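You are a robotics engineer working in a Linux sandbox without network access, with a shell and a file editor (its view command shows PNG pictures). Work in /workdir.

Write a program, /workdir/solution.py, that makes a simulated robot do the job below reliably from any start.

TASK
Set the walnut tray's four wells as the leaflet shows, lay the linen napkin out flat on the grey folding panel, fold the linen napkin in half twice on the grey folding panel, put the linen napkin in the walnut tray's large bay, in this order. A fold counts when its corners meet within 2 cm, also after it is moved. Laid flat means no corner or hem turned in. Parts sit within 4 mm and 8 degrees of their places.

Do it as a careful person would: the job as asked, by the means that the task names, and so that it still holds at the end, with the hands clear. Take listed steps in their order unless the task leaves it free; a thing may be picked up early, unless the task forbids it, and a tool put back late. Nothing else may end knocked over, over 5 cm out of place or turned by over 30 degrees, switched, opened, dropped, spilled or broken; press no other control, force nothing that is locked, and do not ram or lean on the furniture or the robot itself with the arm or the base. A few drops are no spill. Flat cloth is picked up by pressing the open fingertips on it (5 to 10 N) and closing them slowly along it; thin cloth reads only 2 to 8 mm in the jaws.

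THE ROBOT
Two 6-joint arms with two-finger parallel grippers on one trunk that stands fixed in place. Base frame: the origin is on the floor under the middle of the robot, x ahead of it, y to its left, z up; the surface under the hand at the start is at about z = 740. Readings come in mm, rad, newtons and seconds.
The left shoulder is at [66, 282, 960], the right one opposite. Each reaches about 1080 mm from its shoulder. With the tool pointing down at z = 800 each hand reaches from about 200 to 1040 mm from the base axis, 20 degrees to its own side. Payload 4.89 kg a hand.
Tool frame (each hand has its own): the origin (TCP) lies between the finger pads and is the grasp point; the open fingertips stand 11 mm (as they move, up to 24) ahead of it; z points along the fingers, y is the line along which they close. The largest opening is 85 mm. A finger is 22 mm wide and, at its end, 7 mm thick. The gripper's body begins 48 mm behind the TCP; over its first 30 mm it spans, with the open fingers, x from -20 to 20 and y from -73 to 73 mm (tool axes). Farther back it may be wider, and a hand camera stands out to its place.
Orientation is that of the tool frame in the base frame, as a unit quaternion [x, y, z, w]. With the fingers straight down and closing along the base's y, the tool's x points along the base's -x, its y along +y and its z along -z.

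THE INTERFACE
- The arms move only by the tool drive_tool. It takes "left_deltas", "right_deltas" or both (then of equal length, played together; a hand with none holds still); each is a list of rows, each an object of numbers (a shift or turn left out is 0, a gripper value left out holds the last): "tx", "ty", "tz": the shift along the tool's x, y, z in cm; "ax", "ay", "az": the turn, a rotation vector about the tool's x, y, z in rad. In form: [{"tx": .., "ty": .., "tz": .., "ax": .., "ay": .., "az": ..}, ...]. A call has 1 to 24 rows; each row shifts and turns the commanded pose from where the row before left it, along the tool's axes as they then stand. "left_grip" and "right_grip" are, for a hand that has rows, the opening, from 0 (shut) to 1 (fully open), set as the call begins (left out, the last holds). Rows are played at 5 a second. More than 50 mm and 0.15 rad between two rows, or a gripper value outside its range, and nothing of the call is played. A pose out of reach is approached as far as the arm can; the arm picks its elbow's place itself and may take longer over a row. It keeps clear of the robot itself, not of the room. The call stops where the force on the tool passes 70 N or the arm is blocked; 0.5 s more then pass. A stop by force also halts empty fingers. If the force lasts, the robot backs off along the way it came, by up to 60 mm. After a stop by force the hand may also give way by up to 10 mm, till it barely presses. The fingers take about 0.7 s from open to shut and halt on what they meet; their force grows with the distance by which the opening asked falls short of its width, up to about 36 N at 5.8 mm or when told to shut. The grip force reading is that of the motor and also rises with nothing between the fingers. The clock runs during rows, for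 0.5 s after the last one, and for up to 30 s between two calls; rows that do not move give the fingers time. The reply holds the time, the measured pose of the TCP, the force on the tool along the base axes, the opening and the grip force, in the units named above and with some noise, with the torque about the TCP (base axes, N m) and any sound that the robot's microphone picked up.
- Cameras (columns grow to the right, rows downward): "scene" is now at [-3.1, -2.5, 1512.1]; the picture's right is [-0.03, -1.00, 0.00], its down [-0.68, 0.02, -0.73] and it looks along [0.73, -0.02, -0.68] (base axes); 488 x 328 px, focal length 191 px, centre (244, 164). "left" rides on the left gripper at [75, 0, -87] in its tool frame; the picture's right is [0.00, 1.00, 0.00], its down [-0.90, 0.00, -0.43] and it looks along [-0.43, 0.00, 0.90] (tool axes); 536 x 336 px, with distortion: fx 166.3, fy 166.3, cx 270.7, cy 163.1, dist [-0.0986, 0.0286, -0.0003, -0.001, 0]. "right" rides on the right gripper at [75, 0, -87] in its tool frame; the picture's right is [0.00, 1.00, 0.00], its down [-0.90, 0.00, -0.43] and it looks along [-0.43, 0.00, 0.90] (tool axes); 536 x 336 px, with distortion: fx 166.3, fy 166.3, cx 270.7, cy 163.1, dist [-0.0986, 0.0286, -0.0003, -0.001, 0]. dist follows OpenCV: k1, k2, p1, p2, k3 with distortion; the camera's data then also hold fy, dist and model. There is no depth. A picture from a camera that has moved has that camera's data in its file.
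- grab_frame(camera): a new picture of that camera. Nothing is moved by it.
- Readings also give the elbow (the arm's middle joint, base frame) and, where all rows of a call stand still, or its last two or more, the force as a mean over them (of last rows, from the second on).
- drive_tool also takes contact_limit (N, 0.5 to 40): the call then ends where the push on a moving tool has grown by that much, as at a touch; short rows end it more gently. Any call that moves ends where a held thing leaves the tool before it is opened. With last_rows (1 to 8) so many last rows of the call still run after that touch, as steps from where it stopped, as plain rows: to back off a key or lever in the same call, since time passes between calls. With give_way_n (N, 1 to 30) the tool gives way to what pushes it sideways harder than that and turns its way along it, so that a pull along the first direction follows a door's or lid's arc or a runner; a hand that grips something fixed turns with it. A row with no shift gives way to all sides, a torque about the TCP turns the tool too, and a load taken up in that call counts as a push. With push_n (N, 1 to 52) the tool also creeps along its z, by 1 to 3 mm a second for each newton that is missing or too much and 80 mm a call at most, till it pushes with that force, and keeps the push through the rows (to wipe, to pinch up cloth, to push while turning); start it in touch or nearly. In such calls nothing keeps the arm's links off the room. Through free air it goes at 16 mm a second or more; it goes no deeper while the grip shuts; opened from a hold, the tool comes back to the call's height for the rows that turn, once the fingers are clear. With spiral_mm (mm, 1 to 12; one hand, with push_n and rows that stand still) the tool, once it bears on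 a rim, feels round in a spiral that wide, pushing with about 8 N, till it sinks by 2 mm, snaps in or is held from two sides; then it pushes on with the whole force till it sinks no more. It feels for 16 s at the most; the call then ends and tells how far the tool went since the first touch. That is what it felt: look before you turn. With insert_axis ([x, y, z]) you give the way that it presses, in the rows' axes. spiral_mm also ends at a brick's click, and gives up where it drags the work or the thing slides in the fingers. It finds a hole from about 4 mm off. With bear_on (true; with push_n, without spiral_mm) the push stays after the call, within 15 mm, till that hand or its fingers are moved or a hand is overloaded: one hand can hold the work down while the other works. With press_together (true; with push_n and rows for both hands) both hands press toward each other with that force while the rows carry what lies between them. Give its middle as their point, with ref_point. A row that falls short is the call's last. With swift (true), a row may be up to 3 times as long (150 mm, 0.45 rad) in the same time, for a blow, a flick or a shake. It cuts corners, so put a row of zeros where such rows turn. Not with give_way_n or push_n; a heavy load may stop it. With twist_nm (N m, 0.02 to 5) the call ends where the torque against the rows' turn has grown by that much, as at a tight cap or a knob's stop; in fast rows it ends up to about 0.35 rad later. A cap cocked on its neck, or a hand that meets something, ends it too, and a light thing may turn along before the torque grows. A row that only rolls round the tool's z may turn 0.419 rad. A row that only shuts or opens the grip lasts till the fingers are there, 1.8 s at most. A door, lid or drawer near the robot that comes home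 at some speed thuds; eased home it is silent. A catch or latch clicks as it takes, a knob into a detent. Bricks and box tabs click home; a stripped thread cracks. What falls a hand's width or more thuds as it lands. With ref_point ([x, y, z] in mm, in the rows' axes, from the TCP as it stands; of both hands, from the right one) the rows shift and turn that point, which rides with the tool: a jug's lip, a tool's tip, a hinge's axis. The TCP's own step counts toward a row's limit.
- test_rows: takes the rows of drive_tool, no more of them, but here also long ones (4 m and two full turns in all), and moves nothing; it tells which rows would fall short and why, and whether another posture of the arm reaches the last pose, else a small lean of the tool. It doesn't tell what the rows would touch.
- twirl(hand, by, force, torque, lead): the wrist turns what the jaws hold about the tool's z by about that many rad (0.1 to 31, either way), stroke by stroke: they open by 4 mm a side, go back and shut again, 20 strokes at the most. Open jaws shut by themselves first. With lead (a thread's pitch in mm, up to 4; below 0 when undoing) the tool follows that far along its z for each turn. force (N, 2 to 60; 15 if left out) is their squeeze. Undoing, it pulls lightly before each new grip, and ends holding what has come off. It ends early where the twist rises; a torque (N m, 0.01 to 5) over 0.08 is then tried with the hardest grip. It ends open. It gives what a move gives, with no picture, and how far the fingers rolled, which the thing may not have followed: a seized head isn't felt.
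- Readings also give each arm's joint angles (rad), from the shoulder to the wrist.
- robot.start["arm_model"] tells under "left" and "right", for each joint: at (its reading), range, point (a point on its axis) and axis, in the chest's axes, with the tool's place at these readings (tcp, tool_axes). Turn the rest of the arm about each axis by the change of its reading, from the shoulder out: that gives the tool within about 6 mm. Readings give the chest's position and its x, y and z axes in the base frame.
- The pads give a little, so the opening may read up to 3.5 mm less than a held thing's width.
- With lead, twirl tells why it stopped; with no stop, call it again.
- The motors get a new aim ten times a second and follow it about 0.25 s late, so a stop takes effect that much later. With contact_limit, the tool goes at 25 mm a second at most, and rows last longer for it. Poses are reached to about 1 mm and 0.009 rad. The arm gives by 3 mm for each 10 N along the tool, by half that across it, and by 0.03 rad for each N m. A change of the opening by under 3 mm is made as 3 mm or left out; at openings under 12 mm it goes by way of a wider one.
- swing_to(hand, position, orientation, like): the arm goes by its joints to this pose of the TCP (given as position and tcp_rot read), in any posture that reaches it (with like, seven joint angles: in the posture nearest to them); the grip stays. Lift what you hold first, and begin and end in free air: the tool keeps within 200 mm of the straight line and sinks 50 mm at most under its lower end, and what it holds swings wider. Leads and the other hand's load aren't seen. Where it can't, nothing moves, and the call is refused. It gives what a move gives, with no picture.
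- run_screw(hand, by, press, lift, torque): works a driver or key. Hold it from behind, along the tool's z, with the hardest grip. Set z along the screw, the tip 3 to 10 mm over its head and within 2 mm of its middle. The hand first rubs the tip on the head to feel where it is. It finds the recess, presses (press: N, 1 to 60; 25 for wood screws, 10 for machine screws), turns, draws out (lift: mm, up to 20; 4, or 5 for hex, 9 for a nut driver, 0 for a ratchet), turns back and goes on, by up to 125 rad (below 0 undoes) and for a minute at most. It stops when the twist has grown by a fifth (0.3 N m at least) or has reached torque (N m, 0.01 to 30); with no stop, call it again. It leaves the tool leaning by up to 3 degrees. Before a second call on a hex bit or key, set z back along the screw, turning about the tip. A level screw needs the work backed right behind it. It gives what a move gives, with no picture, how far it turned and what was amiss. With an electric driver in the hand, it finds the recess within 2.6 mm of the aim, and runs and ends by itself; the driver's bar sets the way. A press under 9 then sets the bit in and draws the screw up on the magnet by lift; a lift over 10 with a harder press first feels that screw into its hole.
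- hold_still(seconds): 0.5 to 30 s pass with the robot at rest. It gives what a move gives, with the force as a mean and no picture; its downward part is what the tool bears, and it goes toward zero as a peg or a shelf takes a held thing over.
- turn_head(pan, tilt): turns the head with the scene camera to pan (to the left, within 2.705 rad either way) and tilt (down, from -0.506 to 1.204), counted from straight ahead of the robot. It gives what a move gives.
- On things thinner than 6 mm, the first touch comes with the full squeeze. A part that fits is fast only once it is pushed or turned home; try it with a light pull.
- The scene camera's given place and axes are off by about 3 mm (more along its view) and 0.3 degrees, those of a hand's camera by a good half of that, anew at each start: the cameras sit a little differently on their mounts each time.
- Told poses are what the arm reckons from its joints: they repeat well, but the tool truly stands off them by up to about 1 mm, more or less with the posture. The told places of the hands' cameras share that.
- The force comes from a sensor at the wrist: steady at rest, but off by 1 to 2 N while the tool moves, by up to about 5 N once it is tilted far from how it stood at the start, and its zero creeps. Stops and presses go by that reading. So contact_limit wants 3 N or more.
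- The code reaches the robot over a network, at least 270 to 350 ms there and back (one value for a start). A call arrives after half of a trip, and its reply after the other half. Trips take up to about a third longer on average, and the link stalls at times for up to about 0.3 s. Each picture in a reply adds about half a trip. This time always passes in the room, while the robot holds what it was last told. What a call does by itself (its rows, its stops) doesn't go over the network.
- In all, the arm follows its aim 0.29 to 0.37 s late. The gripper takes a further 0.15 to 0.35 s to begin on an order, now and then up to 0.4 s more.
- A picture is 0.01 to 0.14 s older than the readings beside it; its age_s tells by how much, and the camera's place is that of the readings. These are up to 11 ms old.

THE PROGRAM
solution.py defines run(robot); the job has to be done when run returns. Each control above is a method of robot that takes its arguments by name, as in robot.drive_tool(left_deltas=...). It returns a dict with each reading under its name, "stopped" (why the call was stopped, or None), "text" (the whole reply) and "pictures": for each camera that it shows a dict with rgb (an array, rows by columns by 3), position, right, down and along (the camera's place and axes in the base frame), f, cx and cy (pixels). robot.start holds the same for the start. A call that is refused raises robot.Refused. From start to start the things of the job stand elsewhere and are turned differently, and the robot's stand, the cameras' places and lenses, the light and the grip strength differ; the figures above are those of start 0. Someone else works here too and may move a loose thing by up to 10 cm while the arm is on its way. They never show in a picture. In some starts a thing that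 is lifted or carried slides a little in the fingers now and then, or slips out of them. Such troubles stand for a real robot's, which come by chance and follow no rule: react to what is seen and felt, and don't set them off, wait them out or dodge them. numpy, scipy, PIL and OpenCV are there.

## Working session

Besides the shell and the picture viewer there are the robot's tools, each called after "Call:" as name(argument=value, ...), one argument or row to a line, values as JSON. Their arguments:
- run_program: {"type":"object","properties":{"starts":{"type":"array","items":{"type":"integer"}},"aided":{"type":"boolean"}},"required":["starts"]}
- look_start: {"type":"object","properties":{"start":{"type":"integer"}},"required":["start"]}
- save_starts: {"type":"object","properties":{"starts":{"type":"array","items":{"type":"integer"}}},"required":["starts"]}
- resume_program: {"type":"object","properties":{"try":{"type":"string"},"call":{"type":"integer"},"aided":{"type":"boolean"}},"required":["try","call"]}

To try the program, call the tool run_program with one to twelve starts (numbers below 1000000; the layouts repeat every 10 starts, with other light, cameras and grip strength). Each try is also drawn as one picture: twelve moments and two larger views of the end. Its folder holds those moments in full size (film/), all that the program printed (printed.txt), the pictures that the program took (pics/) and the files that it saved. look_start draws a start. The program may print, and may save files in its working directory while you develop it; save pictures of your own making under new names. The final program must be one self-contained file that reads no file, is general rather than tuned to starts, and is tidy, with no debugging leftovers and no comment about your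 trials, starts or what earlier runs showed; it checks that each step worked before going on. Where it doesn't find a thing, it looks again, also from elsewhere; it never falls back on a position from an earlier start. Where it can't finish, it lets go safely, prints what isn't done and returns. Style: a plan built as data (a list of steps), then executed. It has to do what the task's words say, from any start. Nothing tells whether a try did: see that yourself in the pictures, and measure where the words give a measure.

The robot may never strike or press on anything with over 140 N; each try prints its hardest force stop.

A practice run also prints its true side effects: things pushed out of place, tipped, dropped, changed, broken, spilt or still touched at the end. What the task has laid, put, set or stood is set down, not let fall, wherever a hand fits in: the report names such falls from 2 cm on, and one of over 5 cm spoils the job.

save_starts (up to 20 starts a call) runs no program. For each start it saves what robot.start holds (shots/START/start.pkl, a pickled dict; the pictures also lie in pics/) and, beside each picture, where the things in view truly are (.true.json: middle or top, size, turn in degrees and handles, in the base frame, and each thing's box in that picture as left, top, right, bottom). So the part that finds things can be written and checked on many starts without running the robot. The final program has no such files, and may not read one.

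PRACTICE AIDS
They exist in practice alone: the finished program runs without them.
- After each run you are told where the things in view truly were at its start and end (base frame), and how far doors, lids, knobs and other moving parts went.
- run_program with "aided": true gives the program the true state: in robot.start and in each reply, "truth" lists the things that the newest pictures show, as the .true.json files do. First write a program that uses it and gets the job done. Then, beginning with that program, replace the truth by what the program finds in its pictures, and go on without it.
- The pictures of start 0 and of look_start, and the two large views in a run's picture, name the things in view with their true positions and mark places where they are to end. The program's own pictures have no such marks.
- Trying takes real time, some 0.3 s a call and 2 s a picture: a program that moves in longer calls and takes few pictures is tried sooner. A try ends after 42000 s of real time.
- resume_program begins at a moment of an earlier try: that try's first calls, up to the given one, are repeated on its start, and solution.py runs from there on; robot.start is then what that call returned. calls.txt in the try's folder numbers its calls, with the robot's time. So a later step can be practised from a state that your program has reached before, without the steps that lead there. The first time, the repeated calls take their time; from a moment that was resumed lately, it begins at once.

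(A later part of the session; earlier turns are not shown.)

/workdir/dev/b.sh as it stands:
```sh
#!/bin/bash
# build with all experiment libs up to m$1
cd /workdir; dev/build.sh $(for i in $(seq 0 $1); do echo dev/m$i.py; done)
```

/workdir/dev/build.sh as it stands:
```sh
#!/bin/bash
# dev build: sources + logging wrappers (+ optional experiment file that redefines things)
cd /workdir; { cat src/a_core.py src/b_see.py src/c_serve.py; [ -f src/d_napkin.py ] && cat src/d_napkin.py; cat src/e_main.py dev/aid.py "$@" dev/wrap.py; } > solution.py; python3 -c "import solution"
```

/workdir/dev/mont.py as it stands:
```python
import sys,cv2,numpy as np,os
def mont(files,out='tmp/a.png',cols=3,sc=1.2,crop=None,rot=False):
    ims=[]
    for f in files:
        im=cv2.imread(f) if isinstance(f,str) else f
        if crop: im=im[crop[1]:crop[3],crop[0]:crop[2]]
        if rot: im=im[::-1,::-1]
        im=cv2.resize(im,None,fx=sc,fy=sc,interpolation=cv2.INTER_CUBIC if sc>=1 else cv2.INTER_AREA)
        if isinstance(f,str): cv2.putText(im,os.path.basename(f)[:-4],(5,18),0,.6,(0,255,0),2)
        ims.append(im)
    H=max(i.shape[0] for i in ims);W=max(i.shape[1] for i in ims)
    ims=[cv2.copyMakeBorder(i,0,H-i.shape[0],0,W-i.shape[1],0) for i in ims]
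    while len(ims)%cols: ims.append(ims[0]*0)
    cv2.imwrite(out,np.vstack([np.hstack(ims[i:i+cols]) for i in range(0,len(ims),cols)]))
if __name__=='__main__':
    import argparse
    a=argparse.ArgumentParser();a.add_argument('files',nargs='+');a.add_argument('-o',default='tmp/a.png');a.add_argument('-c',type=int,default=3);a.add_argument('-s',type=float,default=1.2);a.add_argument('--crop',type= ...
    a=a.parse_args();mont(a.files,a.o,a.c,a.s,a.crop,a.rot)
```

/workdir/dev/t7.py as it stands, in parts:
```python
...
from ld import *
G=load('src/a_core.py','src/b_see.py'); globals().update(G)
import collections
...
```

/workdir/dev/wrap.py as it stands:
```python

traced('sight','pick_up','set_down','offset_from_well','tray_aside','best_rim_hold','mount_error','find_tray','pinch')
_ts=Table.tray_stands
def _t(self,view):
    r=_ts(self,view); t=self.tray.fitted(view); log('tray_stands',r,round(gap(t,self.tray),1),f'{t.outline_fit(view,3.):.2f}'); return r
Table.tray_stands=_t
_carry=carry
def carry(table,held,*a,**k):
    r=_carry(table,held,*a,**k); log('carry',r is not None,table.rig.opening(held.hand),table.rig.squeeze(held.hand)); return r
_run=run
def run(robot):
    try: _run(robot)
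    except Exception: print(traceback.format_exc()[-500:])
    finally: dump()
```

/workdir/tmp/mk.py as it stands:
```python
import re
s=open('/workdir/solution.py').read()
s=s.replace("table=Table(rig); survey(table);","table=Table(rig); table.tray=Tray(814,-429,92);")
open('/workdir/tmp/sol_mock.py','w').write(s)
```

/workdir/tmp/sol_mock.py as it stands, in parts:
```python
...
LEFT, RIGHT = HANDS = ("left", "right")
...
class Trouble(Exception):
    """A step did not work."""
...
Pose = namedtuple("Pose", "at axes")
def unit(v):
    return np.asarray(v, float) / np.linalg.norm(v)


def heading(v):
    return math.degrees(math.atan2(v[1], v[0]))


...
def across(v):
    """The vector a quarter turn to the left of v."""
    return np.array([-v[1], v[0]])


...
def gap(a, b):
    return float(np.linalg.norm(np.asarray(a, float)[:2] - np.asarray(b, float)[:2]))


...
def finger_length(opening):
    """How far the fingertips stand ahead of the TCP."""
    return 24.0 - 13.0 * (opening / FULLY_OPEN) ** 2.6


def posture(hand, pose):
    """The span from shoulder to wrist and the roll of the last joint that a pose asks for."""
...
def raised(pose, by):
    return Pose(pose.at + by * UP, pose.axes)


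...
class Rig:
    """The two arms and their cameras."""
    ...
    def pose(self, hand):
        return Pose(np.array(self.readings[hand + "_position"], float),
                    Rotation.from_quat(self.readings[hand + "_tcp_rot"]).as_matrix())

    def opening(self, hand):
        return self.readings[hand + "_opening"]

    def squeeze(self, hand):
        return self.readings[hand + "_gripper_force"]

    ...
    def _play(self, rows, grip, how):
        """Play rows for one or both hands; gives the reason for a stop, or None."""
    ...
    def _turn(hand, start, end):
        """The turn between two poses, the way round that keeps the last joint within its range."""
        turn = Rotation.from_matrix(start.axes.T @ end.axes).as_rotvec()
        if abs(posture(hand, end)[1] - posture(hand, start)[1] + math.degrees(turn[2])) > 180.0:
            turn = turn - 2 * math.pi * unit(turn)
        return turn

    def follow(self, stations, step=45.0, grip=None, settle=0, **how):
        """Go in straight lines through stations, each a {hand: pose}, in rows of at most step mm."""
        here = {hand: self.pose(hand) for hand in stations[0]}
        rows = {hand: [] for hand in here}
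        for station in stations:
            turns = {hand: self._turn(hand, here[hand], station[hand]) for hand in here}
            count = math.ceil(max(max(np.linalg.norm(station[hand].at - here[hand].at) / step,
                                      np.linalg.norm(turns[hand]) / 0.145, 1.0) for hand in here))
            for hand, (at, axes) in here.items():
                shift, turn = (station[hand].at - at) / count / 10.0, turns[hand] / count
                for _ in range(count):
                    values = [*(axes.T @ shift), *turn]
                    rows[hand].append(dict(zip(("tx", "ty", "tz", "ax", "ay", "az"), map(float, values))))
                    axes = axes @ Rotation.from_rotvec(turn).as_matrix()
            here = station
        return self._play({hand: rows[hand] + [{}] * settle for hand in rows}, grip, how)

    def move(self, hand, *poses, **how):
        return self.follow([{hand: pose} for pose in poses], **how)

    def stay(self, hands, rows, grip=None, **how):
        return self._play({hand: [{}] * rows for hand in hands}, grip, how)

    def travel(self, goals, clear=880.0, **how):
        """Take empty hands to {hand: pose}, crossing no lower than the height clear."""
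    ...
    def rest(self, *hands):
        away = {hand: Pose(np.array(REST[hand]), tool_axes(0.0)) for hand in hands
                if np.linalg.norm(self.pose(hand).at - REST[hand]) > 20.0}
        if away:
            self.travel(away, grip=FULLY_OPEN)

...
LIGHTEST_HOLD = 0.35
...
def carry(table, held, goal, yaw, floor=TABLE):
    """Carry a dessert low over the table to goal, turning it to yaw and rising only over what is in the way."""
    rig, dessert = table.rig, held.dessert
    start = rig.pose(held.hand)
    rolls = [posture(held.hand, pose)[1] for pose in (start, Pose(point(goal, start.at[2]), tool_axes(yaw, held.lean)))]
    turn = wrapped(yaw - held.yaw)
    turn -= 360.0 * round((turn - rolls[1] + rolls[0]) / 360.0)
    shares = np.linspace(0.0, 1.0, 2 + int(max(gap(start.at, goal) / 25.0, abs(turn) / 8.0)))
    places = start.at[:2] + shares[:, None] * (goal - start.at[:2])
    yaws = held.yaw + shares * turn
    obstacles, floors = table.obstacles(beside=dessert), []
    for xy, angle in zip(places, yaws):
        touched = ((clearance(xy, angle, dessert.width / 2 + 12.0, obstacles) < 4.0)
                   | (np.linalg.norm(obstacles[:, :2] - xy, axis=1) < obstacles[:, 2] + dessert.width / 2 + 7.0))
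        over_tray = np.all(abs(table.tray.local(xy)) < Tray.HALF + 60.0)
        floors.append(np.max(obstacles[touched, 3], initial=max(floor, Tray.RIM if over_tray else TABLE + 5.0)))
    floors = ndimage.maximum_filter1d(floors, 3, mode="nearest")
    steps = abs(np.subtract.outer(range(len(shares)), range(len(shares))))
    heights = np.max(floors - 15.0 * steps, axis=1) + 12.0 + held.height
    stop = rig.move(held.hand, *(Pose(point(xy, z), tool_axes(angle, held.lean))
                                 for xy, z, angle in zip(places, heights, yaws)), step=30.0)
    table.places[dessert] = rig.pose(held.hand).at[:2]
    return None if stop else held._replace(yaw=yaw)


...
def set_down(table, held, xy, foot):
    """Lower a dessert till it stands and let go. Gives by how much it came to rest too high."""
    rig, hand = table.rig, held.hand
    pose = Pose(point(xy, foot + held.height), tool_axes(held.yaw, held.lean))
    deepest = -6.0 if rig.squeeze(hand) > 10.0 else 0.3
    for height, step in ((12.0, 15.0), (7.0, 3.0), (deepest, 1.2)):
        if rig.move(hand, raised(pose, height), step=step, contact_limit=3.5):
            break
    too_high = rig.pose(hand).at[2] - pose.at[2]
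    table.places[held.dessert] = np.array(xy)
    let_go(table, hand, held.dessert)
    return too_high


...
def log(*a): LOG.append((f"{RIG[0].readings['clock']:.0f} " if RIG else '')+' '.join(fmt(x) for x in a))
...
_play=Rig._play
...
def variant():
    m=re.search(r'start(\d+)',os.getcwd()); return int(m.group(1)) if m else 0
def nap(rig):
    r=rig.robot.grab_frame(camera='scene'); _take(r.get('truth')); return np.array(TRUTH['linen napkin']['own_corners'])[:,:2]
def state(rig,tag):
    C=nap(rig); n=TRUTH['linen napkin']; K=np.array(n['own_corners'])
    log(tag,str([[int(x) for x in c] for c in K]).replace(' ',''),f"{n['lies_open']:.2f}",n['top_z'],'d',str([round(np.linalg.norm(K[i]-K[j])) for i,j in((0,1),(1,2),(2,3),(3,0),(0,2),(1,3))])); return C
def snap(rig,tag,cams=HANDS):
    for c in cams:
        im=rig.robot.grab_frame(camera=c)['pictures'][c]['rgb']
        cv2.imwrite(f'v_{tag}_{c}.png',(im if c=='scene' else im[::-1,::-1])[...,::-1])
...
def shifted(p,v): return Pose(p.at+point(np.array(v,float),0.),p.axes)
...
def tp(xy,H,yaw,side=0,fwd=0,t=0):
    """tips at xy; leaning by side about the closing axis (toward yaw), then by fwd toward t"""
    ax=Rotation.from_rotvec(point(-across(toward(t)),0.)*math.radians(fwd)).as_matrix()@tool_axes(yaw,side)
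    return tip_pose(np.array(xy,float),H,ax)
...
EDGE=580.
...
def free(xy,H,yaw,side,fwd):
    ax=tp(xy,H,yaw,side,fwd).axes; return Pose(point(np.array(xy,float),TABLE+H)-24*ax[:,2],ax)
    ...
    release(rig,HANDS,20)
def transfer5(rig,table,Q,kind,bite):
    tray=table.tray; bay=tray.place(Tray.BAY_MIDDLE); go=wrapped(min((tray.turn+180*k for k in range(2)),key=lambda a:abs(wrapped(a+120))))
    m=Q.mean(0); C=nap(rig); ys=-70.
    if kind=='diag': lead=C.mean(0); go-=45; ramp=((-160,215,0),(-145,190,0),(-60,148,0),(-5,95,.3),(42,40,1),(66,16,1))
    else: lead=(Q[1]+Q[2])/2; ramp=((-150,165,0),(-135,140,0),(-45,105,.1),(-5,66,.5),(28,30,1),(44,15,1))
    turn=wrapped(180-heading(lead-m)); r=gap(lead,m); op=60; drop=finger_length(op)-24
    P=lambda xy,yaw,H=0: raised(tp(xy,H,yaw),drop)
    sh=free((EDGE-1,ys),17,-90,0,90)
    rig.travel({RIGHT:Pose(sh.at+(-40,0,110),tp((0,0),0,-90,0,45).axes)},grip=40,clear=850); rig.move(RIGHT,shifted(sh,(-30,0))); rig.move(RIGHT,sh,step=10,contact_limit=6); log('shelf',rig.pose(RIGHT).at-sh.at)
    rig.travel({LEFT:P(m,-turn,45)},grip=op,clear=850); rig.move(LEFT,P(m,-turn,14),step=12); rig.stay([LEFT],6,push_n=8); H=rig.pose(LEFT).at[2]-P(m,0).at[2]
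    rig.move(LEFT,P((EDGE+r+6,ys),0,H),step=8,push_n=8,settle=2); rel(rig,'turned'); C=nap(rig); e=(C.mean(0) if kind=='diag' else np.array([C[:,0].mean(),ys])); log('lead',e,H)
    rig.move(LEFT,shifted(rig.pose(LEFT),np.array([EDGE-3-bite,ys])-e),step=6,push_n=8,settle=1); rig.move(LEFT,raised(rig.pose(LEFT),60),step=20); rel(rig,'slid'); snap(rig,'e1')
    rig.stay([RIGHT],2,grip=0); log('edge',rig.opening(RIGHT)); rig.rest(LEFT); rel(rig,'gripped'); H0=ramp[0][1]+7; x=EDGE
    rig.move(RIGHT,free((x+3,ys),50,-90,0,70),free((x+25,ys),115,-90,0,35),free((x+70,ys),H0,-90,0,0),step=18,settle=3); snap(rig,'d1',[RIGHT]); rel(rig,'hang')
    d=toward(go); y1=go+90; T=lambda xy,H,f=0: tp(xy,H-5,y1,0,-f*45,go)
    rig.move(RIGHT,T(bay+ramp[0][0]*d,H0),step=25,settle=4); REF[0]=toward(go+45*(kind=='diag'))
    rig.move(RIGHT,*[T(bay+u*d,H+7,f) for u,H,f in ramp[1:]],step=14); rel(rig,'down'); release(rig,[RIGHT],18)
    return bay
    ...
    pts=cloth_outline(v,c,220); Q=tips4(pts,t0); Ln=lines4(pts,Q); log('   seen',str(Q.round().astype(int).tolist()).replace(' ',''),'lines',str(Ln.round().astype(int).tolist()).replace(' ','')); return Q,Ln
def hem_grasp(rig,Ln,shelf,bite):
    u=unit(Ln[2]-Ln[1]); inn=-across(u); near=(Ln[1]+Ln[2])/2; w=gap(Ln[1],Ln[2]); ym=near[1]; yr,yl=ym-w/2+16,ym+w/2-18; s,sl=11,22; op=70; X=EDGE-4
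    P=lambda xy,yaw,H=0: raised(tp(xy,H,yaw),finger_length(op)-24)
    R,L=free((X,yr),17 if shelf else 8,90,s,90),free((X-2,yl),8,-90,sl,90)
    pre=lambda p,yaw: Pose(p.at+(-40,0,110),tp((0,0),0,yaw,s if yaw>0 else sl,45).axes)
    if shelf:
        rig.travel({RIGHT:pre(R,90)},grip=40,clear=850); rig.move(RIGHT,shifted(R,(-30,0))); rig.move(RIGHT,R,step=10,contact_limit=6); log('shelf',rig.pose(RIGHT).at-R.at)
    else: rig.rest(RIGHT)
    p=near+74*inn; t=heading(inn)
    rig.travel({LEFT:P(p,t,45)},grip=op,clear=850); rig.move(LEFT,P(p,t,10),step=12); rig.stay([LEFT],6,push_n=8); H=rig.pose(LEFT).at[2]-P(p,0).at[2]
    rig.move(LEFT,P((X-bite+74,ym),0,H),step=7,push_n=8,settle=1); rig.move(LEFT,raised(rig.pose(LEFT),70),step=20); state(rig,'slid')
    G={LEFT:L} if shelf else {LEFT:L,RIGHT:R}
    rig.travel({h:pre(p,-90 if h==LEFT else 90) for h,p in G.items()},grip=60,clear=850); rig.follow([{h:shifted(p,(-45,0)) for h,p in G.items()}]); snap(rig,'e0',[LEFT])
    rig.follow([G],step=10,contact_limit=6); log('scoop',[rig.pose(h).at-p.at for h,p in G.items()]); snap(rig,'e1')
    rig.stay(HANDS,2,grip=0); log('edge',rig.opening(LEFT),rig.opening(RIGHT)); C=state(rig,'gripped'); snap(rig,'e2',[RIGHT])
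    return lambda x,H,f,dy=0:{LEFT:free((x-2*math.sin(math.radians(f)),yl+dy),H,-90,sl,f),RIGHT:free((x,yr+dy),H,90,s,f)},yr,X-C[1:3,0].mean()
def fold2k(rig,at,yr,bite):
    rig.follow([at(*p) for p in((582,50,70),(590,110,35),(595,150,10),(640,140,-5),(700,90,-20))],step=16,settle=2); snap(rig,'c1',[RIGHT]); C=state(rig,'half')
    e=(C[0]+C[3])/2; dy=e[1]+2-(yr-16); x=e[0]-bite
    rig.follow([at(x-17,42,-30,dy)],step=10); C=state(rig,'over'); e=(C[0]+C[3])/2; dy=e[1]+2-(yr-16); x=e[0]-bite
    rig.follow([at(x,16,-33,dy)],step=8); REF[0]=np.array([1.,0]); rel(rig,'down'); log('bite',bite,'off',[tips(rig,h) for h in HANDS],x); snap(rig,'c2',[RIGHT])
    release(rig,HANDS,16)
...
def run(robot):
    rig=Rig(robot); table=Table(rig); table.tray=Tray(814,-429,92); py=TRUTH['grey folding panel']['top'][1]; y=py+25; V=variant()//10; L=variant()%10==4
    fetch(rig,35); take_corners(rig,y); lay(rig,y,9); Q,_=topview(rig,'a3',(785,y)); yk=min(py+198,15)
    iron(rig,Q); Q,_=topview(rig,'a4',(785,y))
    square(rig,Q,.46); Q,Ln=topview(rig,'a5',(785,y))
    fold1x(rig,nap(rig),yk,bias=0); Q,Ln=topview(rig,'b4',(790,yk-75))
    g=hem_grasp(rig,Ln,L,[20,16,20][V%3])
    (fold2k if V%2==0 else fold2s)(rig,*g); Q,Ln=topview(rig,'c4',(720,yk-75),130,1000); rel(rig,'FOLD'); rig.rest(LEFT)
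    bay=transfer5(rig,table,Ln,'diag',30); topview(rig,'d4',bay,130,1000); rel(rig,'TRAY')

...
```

```bash
cd /workdir; for s in 540 544 550 554 580; do echo == $s; sed -n '/ b4 /,$p' runs/033_start$s/log.txt | grep -v 'pic#\|seen' | cut -c1-170 | head -16; done
```

```text
== 540
170 b4 [[949,-132,744],[638,-131,748],[638,-131,746],[950,-125,741]] 0.51 752.0 d [311, 2, 312, 8, 311, 312]
188 slid [[871,-134,744],[559,-132,737],[559,-132,736],[872,-128,741]] 0.50 748.0 d [312, 1, 313, 7, 312, 313]
197 scoop ((-37.1 -0.3 15.0) (-40.6 1.0 33.4))
200 edge 0.0 0.0
200 gripped [[871,-134,744],[559,-132,737],[559,-132,736],[872,-128,741]] 0.50 748.0 d [312, 1, 313, 7, 312, 313]
208 half [[871,-134,744],[559,-132,737],[559,-132,736],[872,-128,741]] 0.50 748.0 d [312, 1, 313, 7, 312, 313]
213 over [[871,-134,744],[559,-132,737],[559,-132,736],[872,-128,741]] 0.50 748.0 d [312, 1, 313, 7, 312, 313]
214 down DABC out/side/z [[104,-3,4],[-208,-1,-3],[-208,-1,-4],[105,3,1]] top 8.0 max 313 2d 313
214 bite 17.0 off ((806.9 11.3 791.8) (810.2 -113.9 791.1)) 854.5
223 c4 [[871,-134,744],[559,-132,737],[559,-132,736],[872,-128,741]] 0.50 748.0 d [312, 1, 313, 7, 312, 313]
223 FOLD DABC out/side/z [[104,-3,4],[-208,-1,-3],[-208,-1,-4],[105,3,1]] top 8.0 max 313 2d 313
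236 shelf (-1.2 0.0 0.7)
247 turned DABC out/side/z [[20,-32,4],[-50,63,-2],[-47,64,-2],[26,-31,1]] top 32.0 max 121 2d 121
247 lead (611.2 -175.0) 1.3
255 slid DABC out/side/z [[-48,24,-711],[24,-70,-739],[5,-89,-738],[42,64,-731]] top -682.0 max 158 2d 157
258 edge 0.0
== 544
168 b4 [[948,-133,748],[637,-132,746],[639,-129,745],[951,-126,742]] 0.49 752.0 d [311, 4, 312, 10, 309, 314]
176 shelf (-30.1 2.0 28.1)
189 slid [[868,-132,748],[557,-133,736],[560,-130,737],[871,-125,742]] 0.50 752.0 d [311, 4, 311, 10, 308, 314]
198 scoop ((-16.8 -2.1 5.9))
201 edge 1.5 0.0
201 gripped [[868,-132,748],[557,-133,738],[559,-130,738],[871,-125,742]] 0.50 755.0 d [311, 4, 312, 10, 309, 314]
209 half [[817,-123,748],[602,7,741],[603,12,741],[820,-118,742]] 0.37 831.0 d [251, 5, 253, 8, 253, 251]
213 over [[816,-124,748],[665,-19,754],[661,-14,755],[820,-118,742]] 0.30 784.0 d [184, 6, 190, 9, 190, 184]
216 down DABC out/side/z [[46,-40,8],[-94,69,12],[-97,75,12],[50,-34,2]] top 30.0 max 184 2d 184
216 bite 18.0 off ((794.0 22.7 764.7) (793.4 -102.5 766.2)) 800.0
225 c4 [[816,-125,748],[681,-16,752],[676,-11,751],[820,-119,742]] 0.30 770.0 d [174, 7, 180, 9, 181, 173]
225 FOLD DABC out/side/z [[45,-40,8],[-90,69,12],[-95,74,11],[49,-34,2]] top 30.0 max 181 2d 181
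238 shelf (-1.3 -0.3 0.1)
250 turned DABC out/side/z [[-32,-48,-23],[54,97,10],[57,101,12],[-25,-52,-22]] top 28.0 max 177 2d 174
250 lead (593.5 -76.5) 3.2
255 slid DABC out/side/z [[-24,-43,-52],[17,72,10],[18,78,11],[7,-34,-54]] top 26.0 max 143 2d 128
== 550
180 b4 [[951,-132,744],[640,-131,747],[639,-132,746],[951,-127,742]] 0.50 750.0 d [311, 2, 312, 5, 312, 311]
199    STOP stopped in row 3 (left hand): the held thing left the tool; the commanded pose is now the 
199 slid [[875,-133,744],[562,-132,742],[562,-132,741],[875,-128,742]] 0.51 749.0 d [313, 1, 313, 5, 313, 313]
210 scoop ((-37.0 -0.1 15.4) (-40.6 2.3 32.1))
213 edge 0.0 0.0
213 gripped [[875,-133,744],[562,-132,742],[562,-132,741],[875,-128,742]] 0.51 749.0 d [313, 1, 313, 5, 313, 313]
223 hang [[875,-133,744],[562,-132,742],[562,-132,741],[875,-128,742]] 0.51 749.0 d [313, 1, 313, 5, 313, 313]
231 half [[875,-133,744],[562,-132,742],[562,-132,741],[875,-128,742]] 0.51 749.0 d [313, 1, 313, 5, 313, 313]
237 over [[875,-133,744],[562,-132,742],[562,-132,741],[875,-128,742]] 0.51 749.0 d [313, 1, 313, 5, 313, 313]
240 down DABC out/side/z [[-104,2,4],[209,1,2],[209,1,1],[-104,-3,2]] top 9.0 max 313 2d 313
240 bite 14.0
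250 c4 [[875,-133,744],[562,-132,742],[562,-132,741],[875,-128,742]] 0.51 749.0 d [313, 1, 313, 5, 313, 313]
250 FOLD DABC out/side/z [[-104,2,4],[209,1,2],[209,1,1],[-104,-3,2]] top 9.0 max 313 2d 313
262 shelf (-1.0 -0.8 0.0)
273 turned DABC out/side/z [[-29,47,4],[57,-92,-1],[63,-91,-2],[-35,45,2]] top 31.0 max 168 2d 168
273 lead (593.0 -156.2) 1.6
== 554
168 b4 [[952,-133,749],[640,-133,747],[639,-131,745],[951,-125,742]] 0.50 752.0 d [312, 3, 312, 11, 313, 311]
177 shelf (-29.3 1.4 28.9)
189 slid [[874,-135,749],[562,-133,742],[561,-130,741],[874,-127,742]] 0.51 752.0 d [312, 3, 313, 11, 313, 312]
199 scoop ((-15.9 -2.3 6.0))
202 edge 0.0 0.0
202 gripped [[874,-135,749],[562,-133,743],[561,-130,741],[874,-127,742]] 0.51 758.0 d [312, 4, 313, 11, 313, 312]
212 hang [[874,-135,749],[562,-133,743],[561,-130,741],[874,-127,742]] 0.51 752.0 d [312, 4, 313, 11, 313, 312]
220 half [[874,-135,749],[562,-133,743],[561,-130,741],[874,-127,742]] 0.51 752.0 d [312, 4, 313, 11, 313, 312]
227    STOP stopped in row 21 (left hand): the arm was blocked (forearm on something outside); the com
227 over [[874,-135,749],[562,-133,743],[561,-130,741],[874,-127,742]] 0.51 752.0 d [312, 4, 313, 11, 313, 312]
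230    STOP stopped in row 5 (left hand): the arm was blocked (forearm on something outside); the comm
230 down DABC out/side/z [[-104,4,9],[208,2,3],[209,-1,1],[-104,-4,2]] top 12.0 max 313 2d 313
230 bite 14.5
240 c4 [[874,-135,749],[562,-133,743],[561,-130,741],[874,-127,742]] 0.51 752.0 d [312, 4, 313, 11, 313, 312]
240 FOLD DABC out/side/z [[-104,4,9],[208,2,3],[209,-1,1],[-104,-4,2]] top 12.0 max 313 2d 313
252 shelf (-0.6 -1.0 -0.4)
== 580
170 b4 [[952,-133,744],[641,-132,745],[638,-131,745],[952,-127,742]] 0.50 750.0 d [311, 3, 314, 6, 314, 311]
187 slid [[877,-131,744],[565,-133,741],[563,-132,741],[877,-125,742]] 0.51 749.0 d [312, 2, 314, 6, 314, 312]
196 scoop ((-36.4 0.2 15.6) (-40.6 1.5 32.7))
200 edge 0.0 0.0
200 gripped [[877,-131,744],[565,-133,741],[563,-132,741],[877,-125,742]] 0.51 749.0 d [312, 2, 314, 6, 314, 312]
208 half [[877,-131,744],[565,-133,741],[563,-132,741],[877,-125,742]] 0.51 749.0 d [312, 2, 314, 6, 314, 312]
212 over [[877,-131,744],[565,-133,741],[563,-132,741],[877,-125,742]] 0.51 749.0 d [312, 2, 314, 6, 314, 312]
214 down DABC out/side/z [[105,-2,4],[-207,-4,1],[-209,-3,1],[105,4,2]] top 9.0 max 314 2d 314
214 bite 12.0 off ((809.0 15.1 793.1) (811.7 -111.9 792.1)) 865.0
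222 c4 [[877,-131,744],[565,-133,741],[563,-132,741],[877,-125,742]] 0.51 749.0 d [312, 2, 314, 6, 314, 312]
222 FOLD DABC out/side/z [[105,-2,4],[-207,-4,1],[-209,-3,1],[105,4,2]] top 9.0 max 314 2d 314
235 shelf (-0.7 -0.1 -0.2)
246 turned DABC out/side/z [[23,-79,4],[-53,155,-31],[-52,156,-38],[28,-78,2]] top 31.0 max 251 2d 247
246 lead (586.5 -107.5) 3.5
252 slid DABC out/side/z [[2,-88,5],[-16,172,-60],[-9,175,-66],[8,-87,1]] top 25.0 max 273 2d 263
256 edge 2.0
```

```bash
cd /workdir; ls runs/033_start540 | head -30; awk '{print substr($0,1,260)}' runs/033_start540/calls.txt | sed -n '94,106p'; python3 - <<'EOF'
import pickle,numpy as np
from scipy.spatial.transform import Rotation as R
np.set_printoptions(precision=2,suppress=True)
EOF
python3 dev/mont.py runs/033_start540/v_e0_left.png runs/033_start540/v_e1_left.png runs/033_start540/v_e1_right.png runs/033_start544/v_e1_right.png -c 2 -s 1
```

```text
calls.txt
film
film.png
log.txt
pics
printed.txt
shots.pkl
solution.py
v_a0_left.png
v_a1_left.png
v_a1_right.png
v_a3_top.png
v_a4_top.png
v_a5_top.png
v_b4_top.png
v_c1_right.png
v_c2_right.png
v_c4_top.png
v_d1_right.png
v_d4_top.png
v_e0_left.png
v_e1_left.png
v_e1_right.png
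v_e2_right.png
94 194.8 s drive_tool
95 195.1 s grab_frame
96 196.7 s drive_tool
97 197.0 s grab_frame
98 197.6 s grab_frame
99 200.1 s drive_tool
100 200.4 s grab_frame
101 200.8 s grab_frame
102 206.8 s drive_tool
103 207.9 s drive_tool
104 208.3 s grab_frame
105 208.7 s grab_frame
106 212.6 s drive_tool
```

View /workdir/runs/033_start540/film.png

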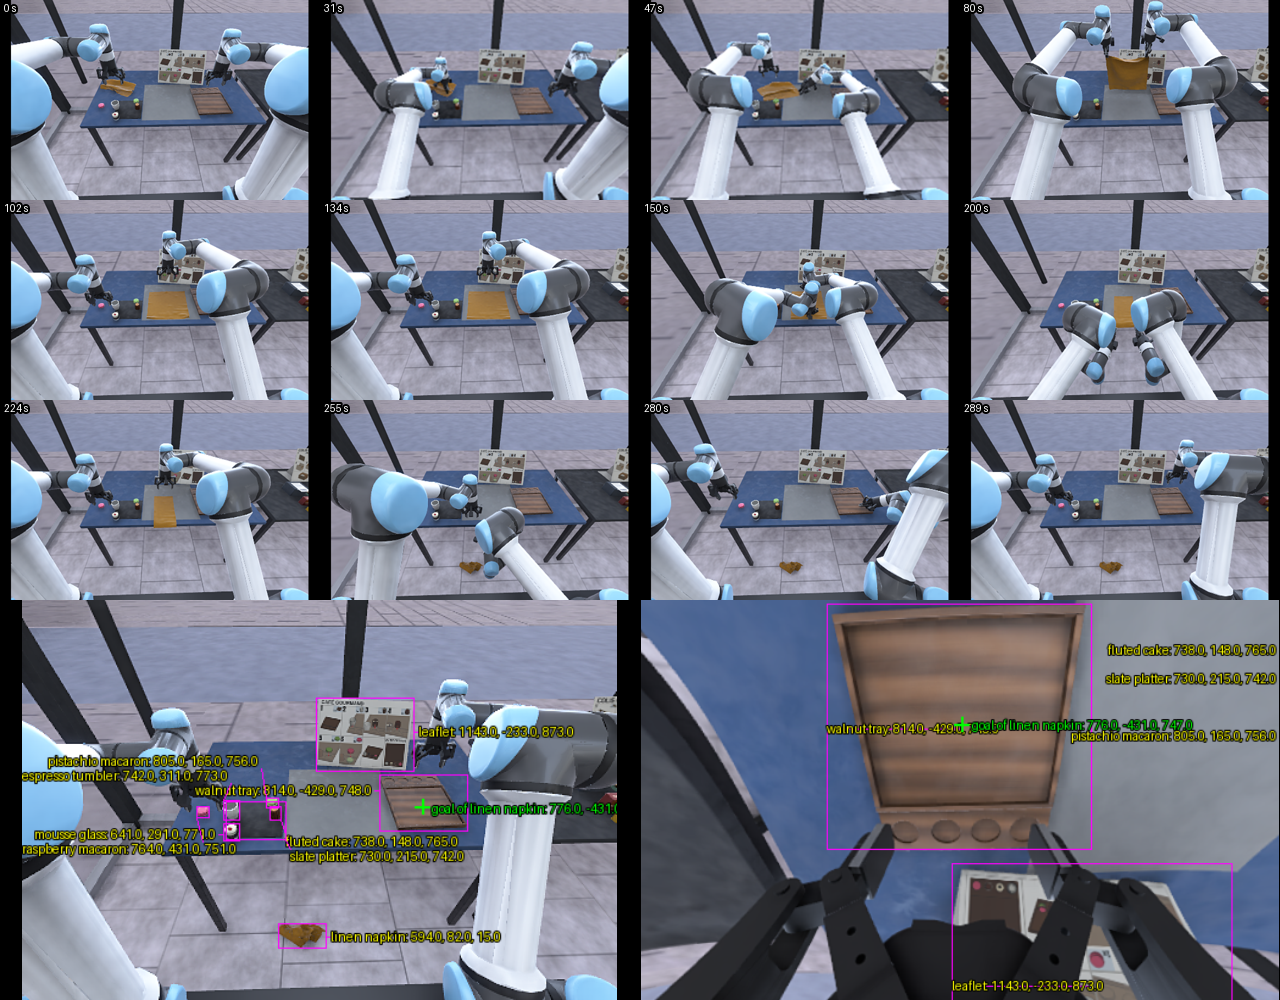

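```bash
cd /workdir; cat > dev/k1.py <<'EOF'

def run(robot):
    rig=Rig(robot); V=variant()%10
    def go(h,y,yaw,s,H=8,f=90,back=45):
        G=free((EDGE-4,y),H,yaw,s,f)
        rig.travel({h:Pose(G.at+(-40,0,110),tp((0,0),0,yaw,s,45).axes)},grip=60,clear=850)
        rig.move(h,shifted(G,(-back,0))); e1=rig.pose(h).at-shifted(G,(-back,0)).at; t1=rig.readings['text']
        st=rig.move(h,G,step=10,contact_limit=6); e2=rig.pose(h).at-G.at
        log(h,y,yaw,s,H,f,back,'e1',e1,'e2',e2,'span',posture(h,shifted(G,(-back,0)))[0],st, np.array(rig.readings[h+'_joint angles']))
        if np.linalg.norm(e1)>4: log('   ',t1[:300].replace('\n',' | '))
        if np.linalg.norm(e2)>4: log('   2:',rig.readings['text'][:300].replace('\n',' | '))
        rig.move(h,shifted(rig.pose(h),(-20,0))); rig.move(h,Pose(G.at+(-40,0,110),tp((0,0),0,yaw,s,45).axes))
    if V==0:
        rig.rest(LEFT)
        for a in ((-116,90,11),(-116,90,0),(-116,-90,0),(-70,90,0),(-70,-90,0),(-116,90,11,8,80),(-116,90,11,8,70)): go(RIGHT,*a)
    else:
        rig.rest(RIGHT)
        for a in ((6,-90,22),(6,-90,11),(6,-90,0),(6,90,0),(6,-90,22,8,80),(6,-90,22,8,70)): go(LEFT,*a)
EOF
dev/build.sh $(for i in $(seq 0 8); do echo dev/m$i.py; done) dev/k1.py
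```

```text
(no output)
```

Call:
run_program(
  starts=[540,544],
  aided=true,
)

```text
start 540: the program ran to its end; ended at 82 s after 36 calls; force stops 0; side effects: none; picture: runs/034_start540/film.png
truly, at the start (base frame, mm): walnut tray middle [814.0, -429.0, 748.0], turned 92.0 degrees; espresso tumbler middle [742.0, 311.0, 773.0], turned -92.0 degrees; mousse glass middle [641.0, 291.0, 771.0], turned -137.0 degrees; fluted cake middle [738.0, 148.0, 765.0], turned -48.0 degrees; pistachio macaron middle [805.0, 165.0, 756.0], turned -179.0 degrees; raspberry macaron middle [764.0, 431.0, 751.0], turned -95.0 degrees; linen napkin middle [1008.0, 349.0, 749.0], its own corners [[986.0, 214.0, 741.0], [872.0, 244.0, 742.0], [1000.0, 499.0, 777.0], [1082.0, 463.0, 741.0]], 45% lying open; grey folding panel top [830.0, -100.0, 740.0], turned 0.0 degrees; walnut tray's large bay top [776.0, -431.0, 747.0], turned 92.0 degrees; slate platter middle [730.0, 215.0, 742.0], turned -90.0 degrees
truly, at the end (base frame, mm): walnut tray middle [814.0, -429.0, 748.0], turned 92.0 degrees; espresso tumbler middle [742.0, 311.0, 773.0], turned -92.0 degrees; mousse glass middle [641.0, 291.0, 771.0], turned -137.0 degrees; fluted cake middle [738.0, 148.0, 765.0], turned -48.0 degrees; pistachio macaron middle [805.0, 165.0, 756.0], turned -179.0 degrees; raspberry macaron middle [764.0, 431.0, 751.0], turned -95.0 degrees; linen napkin middle [1008.0, 349.0, 749.0], its own corners [[986.0, 214.0, 741.0], [872.0, 244.0, 742.0], [1000.0, 499.0, 777.0], [1082.0, 463.0, 741.0]], 45% lying open; grey folding panel top [830.0, -100.0, 740.0], turned 0.0 degrees; walnut tray's large bay top [776.0, -431.0, 747.0], turned 92.0 degrees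; slate platter middle [730.0, 215.0, 742.0], turned -90.0 degrees

start 544: the program ran to its end; ended at 69 s after 31 calls; force stops 0; side effects: none; picture: runs/034_start544/film.png
truly, at the start (base frame, mm): walnut tray middle [831.0, -428.0, 748.0], turned 103.0 degrees; espresso tumbler middle [789.0, 310.0, 773.0], turned 23.0 degrees; mousse glass middle [645.0, 137.0, 771.0], turned 39.0 degrees; fluted cake middle [797.0, 220.0, 765.0], turned 148.0 degrees; pistachio macaron middle [643.0, 223.0, 756.0], turned 111.0 degrees; raspberry macaron middle [724.0, 409.0, 751.0], turned 125.0 degrees; linen napkin middle [983.0, 324.0, 749.0], its own corners [[999.0, 182.0, 741.0], [868.0, 201.0, 742.0], [905.0, 474.0, 741.0], [1053.0, 450.0, 741.0]], 48% lying open; grey folding panel top [830.0, -100.0, 740.0], turned 0.0 degrees; walnut tray's large bay top [794.0, -437.0, 747.0], turned 103.0 degrees; slate platter middle [716.0, 220.0, 742.0], turned -95.0 degrees
truly, at the end (base frame, mm): walnut tray middle [831.0, -428.0, 748.0], turned 103.0 degrees; espresso tumbler middle [789.0, 310.0, 773.0], turned 23.0 degrees; mousse glass middle [645.0, 137.0, 771.0], turned 39.0 degrees; fluted cake middle [797.0, 220.0, 765.0], turned 148.0 degrees; pistachio macaron middle [643.0, 223.0, 756.0], turned 111.0 degrees; raspberry macaron middle [724.0, 409.0, 751.0], turned 125.0 degrees; linen napkin middle [983.0, 324.0, 749.0], its own corners [[999.0, 182.0, 741.0], [868.0, 201.0, 742.0], [905.0, 474.0, 741.0], [1053.0, 450.0, 741.0]], 48% lying open; grey folding panel top [830.0, -100.0, 740.0], turned 0.0 degrees; walnut tray's large bay top [794.0, -437.0, 747.0], turned 103.0 degrees; slate platter middle [716.0, 220.0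, 742.0], turned -95.0 degrees
```

```bash
cd /workdir; cut -c1-420 runs/034_start540/log.txt runs/034_start544/log.txt; cat runs/034_start540/printed.txt
```

```text
8 right -116 90 11 8 90 45 e1 (2.0 0.9 33.5) e2 (-40.5 1.9 32.2) span 433.1 None (0.5 1.2 0.0 2.2 4.8 1.8 -1.5)
8     clock: 7.0 | left_position: [599.8, 400.2, 980.4] | left_tcp_rot: [0.0, 1.0, 0.0, 0.0] | left_contact_force: [0.6, 1.2, -0.5] | left_wrist_torque: [-0.17, 0.08, 0.0] | left_opening: 85.2 | left_gripper_force: 0.0 | left_joint angles: [-0.215, 0.152, 0.0, 1.833, 1.984, 1.571, -0.215] | left_elbow: [124.0, 427.0, 138
8    2: clock: 8.2 | left_position: [599.8, 400.0, 980.5] | left_tcp_rot: [0.0, 1.0, 0.0, 0.0] | left_contact_force: [0.6, 1.0, -0.6] | left_wrist_torque: [-0.15, 0.07, 0.01] | left_opening: 85.2 | left_gripper_force: 0.1 | left_joint angles: [-0.213, 0.152, 0.0, 1.833, 1.984, 1.571, -0.213] | left_elbow: [124.0, 427.0, 13
16 right -116 90 0 8 90 45 e1 (1.8 0.8 17.4) e2 (-33.5 2.2 14.4) span 462.4 None (0.6 1.3 0.0 2.0 4.8 2.2 -1.5)
16     clock: 14.7 | left_position: [599.9, 400.2, 980.4] | left_tcp_rot: [0.0, 1.0, 0.0, 0.0] | left_contact_force: [0.2, 0.9, -0.4] | left_wrist_torque: [-0.15, 0.04, 0.01] | left_opening: 85.2 | left_gripper_force: 0.1 | left_joint angles: [-0.215, 0.152, 0.0, 1.833, 1.984, 1.571, -0.215] | left_elbow: [125.1, 427.2, 1
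16    2: clock: 16.3 | left_position: [599.9, 400.1, 980.4] | left_tcp_rot: [0.0, 1.0, 0.0, 0.0] | left_contact_force: [0.6, 0.5, -0.4] | left_wrist_torque: [-0.07, 0.09, 0.01] | left_opening: 85.2 | left_gripper_force: 0.1 | left_joint angles: [-0.215, 0.152, 0.0, 1.833, 1.984, 1.571, -0.215] | left_elbow: [125.1, 427.2, 1
28 right -116 -90 0 8 90 45 e1 (1.9 1.6 17.5) e2 (-33.6 3.0 14.8) span 462.4 None (0.6 1.3 0.0 2.0 4.8 2.2 1.6)
28     clock: 27.0 | left_position: [600.0, 400.2, 980.4] | left_tcp_rot: [0.0, 1.0, 0.0, 0.0] | left_contact_force: [0.7, 0.5, -0.5] | left_wrist_torque: [-0.07, 0.08, 0.01] | left_opening: 85.2 | left_gripper_force: 0.0 | left_joint angles: [-0.215, 0.154, 0.0, 1.833, 1.984, 1.571, -0.215] | left_elbow: [125.1, 427.2, 1
28    2: clock: 28.5 | left_position: [599.9, 400.1, 980.4] | left_tcp_rot: [0.0, 1.0, 0.0, 0.0] | left_contact_force: [0.7, 0.6, -0.5] | left_wrist_torque: [-0.06, 0.09, 0.0] | left_opening: 85.2 | left_gripper_force: 0.0 | left_joint angles: [-0.215, 0.152, 0.0, 1.833, 1.984, 1.571, -0.215] | left_elbow: [125.1, 427.2, 13
42 right -70 90 0 8 90 45 e1 (1.6 2.3 3.9) e2 (-0.1 0.1 0.0) span 493.9 None (0.6 1.4 0.0 1.8 4.7 2.2 -1.6)
42     clock: 39.2 | left_position: [599.9, 400.2, 980.4] | left_tcp_rot: [0.0, 1.0, 0.0, 0.0] | left_contact_force: [0.3, 0.7, -0.9] | left_wrist_torque: [-0.1, 0.07, 0.0] | left_opening: 85.2 | left_gripper_force: 0.0 | left_joint angles: [-0.215, 0.152, 0.0, 1.833, 1.984, 1.571, -0.215] | left_elbow: [125.1, 427.2, 138
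56 right -70 -90 0 8 90 45 e1 (1.0 1.1 3.8) e2 (-0.3 0.2 0.0) span 493.9 None (0.6 1.4 0.0 1.8 4.7 2.2 1.6)
56     clock: 52.8 | left_position: [599.9, 400.1, 980.4] | left_tcp_rot: [0.0, 1.0, 0.0, 0.0] | left_contact_force: [0.5, 1.2, -0.1] | left_wrist_torque: [-0.2, 0.11, 0.03] | left_opening: 85.2 | left_gripper_force: 0.0 | left_joint angles: [-0.213, 0.152, 0.0, 1.833, 1.984, 1.571, -0.215] | left_elbow: [125.1, 427.2, 13
70 right -116 90 11 8 80 45 e1 (1.0 1.0 14.4) e2 (0.2 0.9 -0.2) span 389.6 None (0.4 1.3 0.0 2.1 4.8 1.8 -1.5)
70     clock: 66.2 | left_position: [600.0, 400.2, 980.3] | left_tcp_rot: [0.0, 1.0, 0.0, 0.0] | left_contact_force: [0.3, 0.6, 0.1] | left_wrist_torque: [-0.09, 0.04, 0.02] | left_opening: 85.2 | left_gripper_force: 0.0 | left_joint angles: [-0.215, 0.152, 0.0, 1.833, 1.984, 1.571, -0.215] | left_elbow: [125.1, 427.2, 13
80 right -116 90 11 8 70 45 e1 (-0.6 -0.0 0.3) e2 (0.7 -0.2 -0.1) span 351.8 None (0.4 1.2 0.0 2.2 4.6 1.7 -1.4)
10 left 6 -90 22 8 90 45 e1 (1.0 -1.8 13.1) e2 (-15.5 -1.5 5.2) span 478.1 None (0.6 1.3 0.0 1.9 4.8 1.8 -1.5)
10     clock: 8.0 | left_position: [509.7, 13.2, 761.1] | left_tcp_rot: [0.603, 0.424, 0.368, 0.566] | left_contact_force: [3.1, 2.3, 0.2] | left_wrist_torque: [-0.06, -0.04, -0.42] | left_opening: 60.5 | left_gripper_force: 0.0 | left_joint angles: [0.6, 1.307, 0.0, 1.972, 4.761, 1.789, -1.517] | left_elbow: [395.1, 183.
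10    2: clock: 10.3 | left_position: [538.2, 13.5, 753.2] | left_tcp_rot: [0.594, 0.41, 0.385, 0.575] | left_contact_force: [2.7, 1.9, 0.1] | left_wrist_torque: [-0.03, -0.07, -0.36] | left_opening: 60.5 | left_gripper_force: 0.1 | left_joint angles: [0.56, 1.347, 0.0, 1.885, 4.76, 1.754, -1.548] | left_elbow: [407.0, 194.
20 left 6 -90 11 8 90 45 e1 (0.2 -0.1 -0.3) e2 (-0.4 0.4 0.4) span 505.4 None (0.7 1.4 0.0 1.7 4.7 2.0 -1.6)
30 left 6 -90 0 8 90 45 e1 (-0.4 -0.3 0.7) e2 (0.1 -0.2 -0.2) span 541.1 None (0.7 1.4 0.0 1.6 4.6 2.3 -1.6)
44 left 6 90 0 8 90 45 e1 (-0.2 -0.6 0.2) e2 (-0.4 0.6 -0.3) span 541.1 None (0.7 1.4 0.0 1.6 4.6 2.3 1.6)
57 left 6 -90 22 8 80 45 e1 (0.9 -0.1 0.1) e2 (-0.7 0.6 -0.3) span 439.2 None (0.5 1.3 0.0 1.9 4.6 1.7 -1.5)
66 left 6 -90 22 8 70 45 e1 (-0.5 0.5 -0.3) e2 (-0.1 0.0 0.5) span 405.8 None (0.5 1.2 0.0 2.0 4.4 1.7 -1.4)
```

```bash
cd /workdir; grep -h "STOP" runs/033_*/log.txt | cut -c1-140 | sed 's/^[0-9]* *//' | sort | uniq -c | sort -rn | head; python3 - <<'EOF'
s=open('src/a_core.py').read()
old=s[s.index("    def follow(self, stations"):s.index("    def move(self, hand")]
new='''    def _waypoints(self, stations, step):
        """Straight lines from where the hands are through the stations, cut into rows."""
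        points = [{hand: self.pose(hand) for hand in stations[0]}]
        for station in stations:
            here = points[-1]
            turns = {hand: self._turn(hand, here[hand], station[hand]) for hand in here}
            count = math.ceil(max(max(np.linalg.norm(station[hand].at - here[hand].at) / step,
                                      np.linalg.norm(turns[hand]) / 0.145, 1.0) for hand in here))
            points += [{hand: Pose(at + share * (station[hand].at - at),
                                   axes @ Rotation.from_rotvec(share * turns[hand]).as_matrix())
                        for hand, (at, axes) in here.items()} for share in np.arange(1, count + 1) / count]
        return points

    @staticmethod
    def _row(start, end):
        turn = Rotation.from_matrix(start.axes.T @ end.axes).as_rotvec()
        values = [*(start.axes.T @ (end.at - start.at) / 10.0), *turn]
        return dict(zip(("tx", "ty", "tz", "ax", "ay", "az"), map(float, values)))

    def follow(self, stations, step=45.0, grip=None, settle=0, holds=lambda: True, **how):
        """Go through stations, each a {hand: pose}, in rows of at most step mm. Gives the reason for a stop, or None.

        The robot also stops when something merely brushes off the fingers; the move then goes on if holds() says so.
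        """
        for _ in range(5):
            points = self._waypoints(stations, step)
            rows = {hand: [self._row(a[hand], b[hand]) for a, b in zip(points, points[1:])] + [{}] * settle
                    for hand in points[0]}
            stop = self._play(rows, grip, how)
            if not stop or "left the tool" not in stop or not holds():
                break
            off = [sum(np.linalg.norm(list(self._row(self.pose(hand), pose).values()) * np.repeat([1.0, 10.0], 3))
                       for hand, pose in there.items()) for there in points[:-1]]
            stations, step = points[int(np.argmin(off)) + 1:], step + 0.1
        return stop

'''
s=s.replace(old,new); open('src/a_core.py','w').write(s)
s=open('src/c_serve.py').read()
s=s.replace("for xy, z, angle in zip(places, heights, yaws)), step=30.0)","for xy, z, angle in zip(places, heights, yaws)),\n                    step=30.0, holds=lambda: rig.squeeze(held.hand) > LIGHTEST_HOLD)")
s=s.replace("step=step, contact_limit=3.5):","step=step, contact_limit=3.5, holds=lambda: False):")
open('src/c_serve.py','w').write(s)
s=open('dev/m8.py').read()
old=s[s.index("def hem_grasp"):s.index("def fold2k")]
new='''def hem_grasp(rig,Ln,sl,bite,f=72):
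    u=unit(Ln[2]-Ln[1]); inn=-across(u); near=(Ln[1]+Ln[2])/2; w=gap(Ln[1],Ln[2]); ym=near[1]; yr,yl=ym-w/2+16,ym+w/2-18; s=11; op=70; X=EDGE-4
    P=lambda xy,yaw,H=0: raised(tp(xy,H,yaw),finger_length(op)-24)
    at=lambda x,H,f,dy=0:{LEFT:free((x-(sl>15)*2*math.sin(math.radians(f)),yl+dy),H,-90,sl,f),RIGHT:free((x,yr+dy),H,90,s,f)}
    rig.rest(RIGHT); p=near+74*inn; t=heading(inn)
    rig.travel({LEFT:P(p,t,45)},grip=op,clear=850); rig.move(LEFT,P(p,t,10),step=12); rig.stay([LEFT],6,push_n=8); H=rig.pose(LEFT).at[2]-P(p,0).at[2]
    rig.move(LEFT,P((X-bite-2+74,ym),0,H),step=7,push_n=8,settle=1); rig.move(LEFT,raised(rig.pose(LEFT),70),step=20); state(rig,'slid')
    rig.travel(at(X-35,90,45),grip=60,clear=850); rig.follow([at(X-32,6,f)]); snap(rig,'e0',[LEFT]); G=at(X,6,f)
    rig.follow([G],step=10,contact_limit=6); log('scoop',[rig.pose(h).at-p.at for h,p in G.items()]); snap(rig,'e1')
    rig.stay(HANDS,2,grip=0); log('edge',rig.opening(LEFT),rig.opening(RIGHT)); C=state(rig,'gripped'); snap(rig,'e2',[RIGHT])
    if min(rig.opening(h) for h in HANDS)<.6: raise Trouble('scoop')
    return at,yr,X-C[1:3,0].mean()
'''
s=s.replace(old,new).replace("(582,50,70)","(580,50,60)").replace("g=hem_grasp(rig,Ln,L,[20,16,20][V%3])","g=hem_grasp(rig,Ln,[22,11][V%2],[20,15][L])")
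s+=open('dev/m6.py').read().split("def run(robot)")[0].split("def transfer5")[1].join(["def transfer5",""]).replace("ys=-70.","ys=-55.").replace("    m=Q.mean(0); C=nap(rig);","    m=Q.mean(0); C=nap(rig)\n    if max(gap(a,b) for a in C for b in C)>60: raise Trouble('bad fold')\n   ")
open('dev/m8.py','w').write(s)
EOF
dev/b.sh 8; python3 tmp/mk.py; for v in 540 554; do S=/workdir/tmp/sol_mock.py V=$v python3 dev/mock.py 0 | tail -5; done; tail -22 dev/m8.py | head -8
```

```text
      4 STOP stopped in row 3 (left hand): the held thing left the tool; the commanded pose is now the 
      3 STOP stopped in row 21 (left hand): the arm was blocked (forearm on something outside); the com
      2 STOP stopped in row 5 (left hand): the arm was blocked (forearm on something outside); the comm
      1 STOP stopped in row 4 (left hand): the arm was blocked (forearm on something outside); the comm
      1 STOP stopped in row 20 (left hand): the arm was blocked; the commanded pose is now the measured
      1 STOP stopped in row 1 (left hand): the held thing left the tool; the commanded pose is now the 
0 calls 90 t 242   File "/workdir/tmp/sol_mock.py", line 1589, in run   File "/workdir/tmp/sol_mock.py", line 1557, in run   File "/workdir/tmp/sol_mock.py", line 1561, in transfer5
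0 calls 89 t 238   File "/workdir/tmp/sol_mock.py", line 1589, in run   File "/workdir/tmp/sol_mock.py", line 1557, in run   File "/workdir/tmp/sol_mock.py", line 1561, in transfer5
    (fold2k if V%2==0 else fold2s)(rig,*g); Q,Ln=topview(rig,'c4',(720,yk-75),130,1000); rel(rig,'FOLD'); rig.rest(LEFT)
    bay=transfer5(rig,table,Ln,'diag',30); topview(rig,'d4',bay,130,1000); rel(rig,'TRAY')
def transfer5(rig,table,Q,kind,bite):
    tray=table.tray; bay=tray.place(Tray.BAY_MIDDLE); go=wrapped(min((tray.turn+180*k for k in range(2)),key=lambda a:abs(wrapped(a+120))))
    m=Q.mean(0); C=nap(rig)
    if max(gap(a,b) for a in C for b in C)>60: raise Trouble('bad fold')
    ys=-55.
    if kind=='diag': lead=C.mean(0); go-=45; ramp=((-160,215,0),(-145,190,0),(-60,148,0),(-5,95,.3),(42,40,1),(66,16,1))
```

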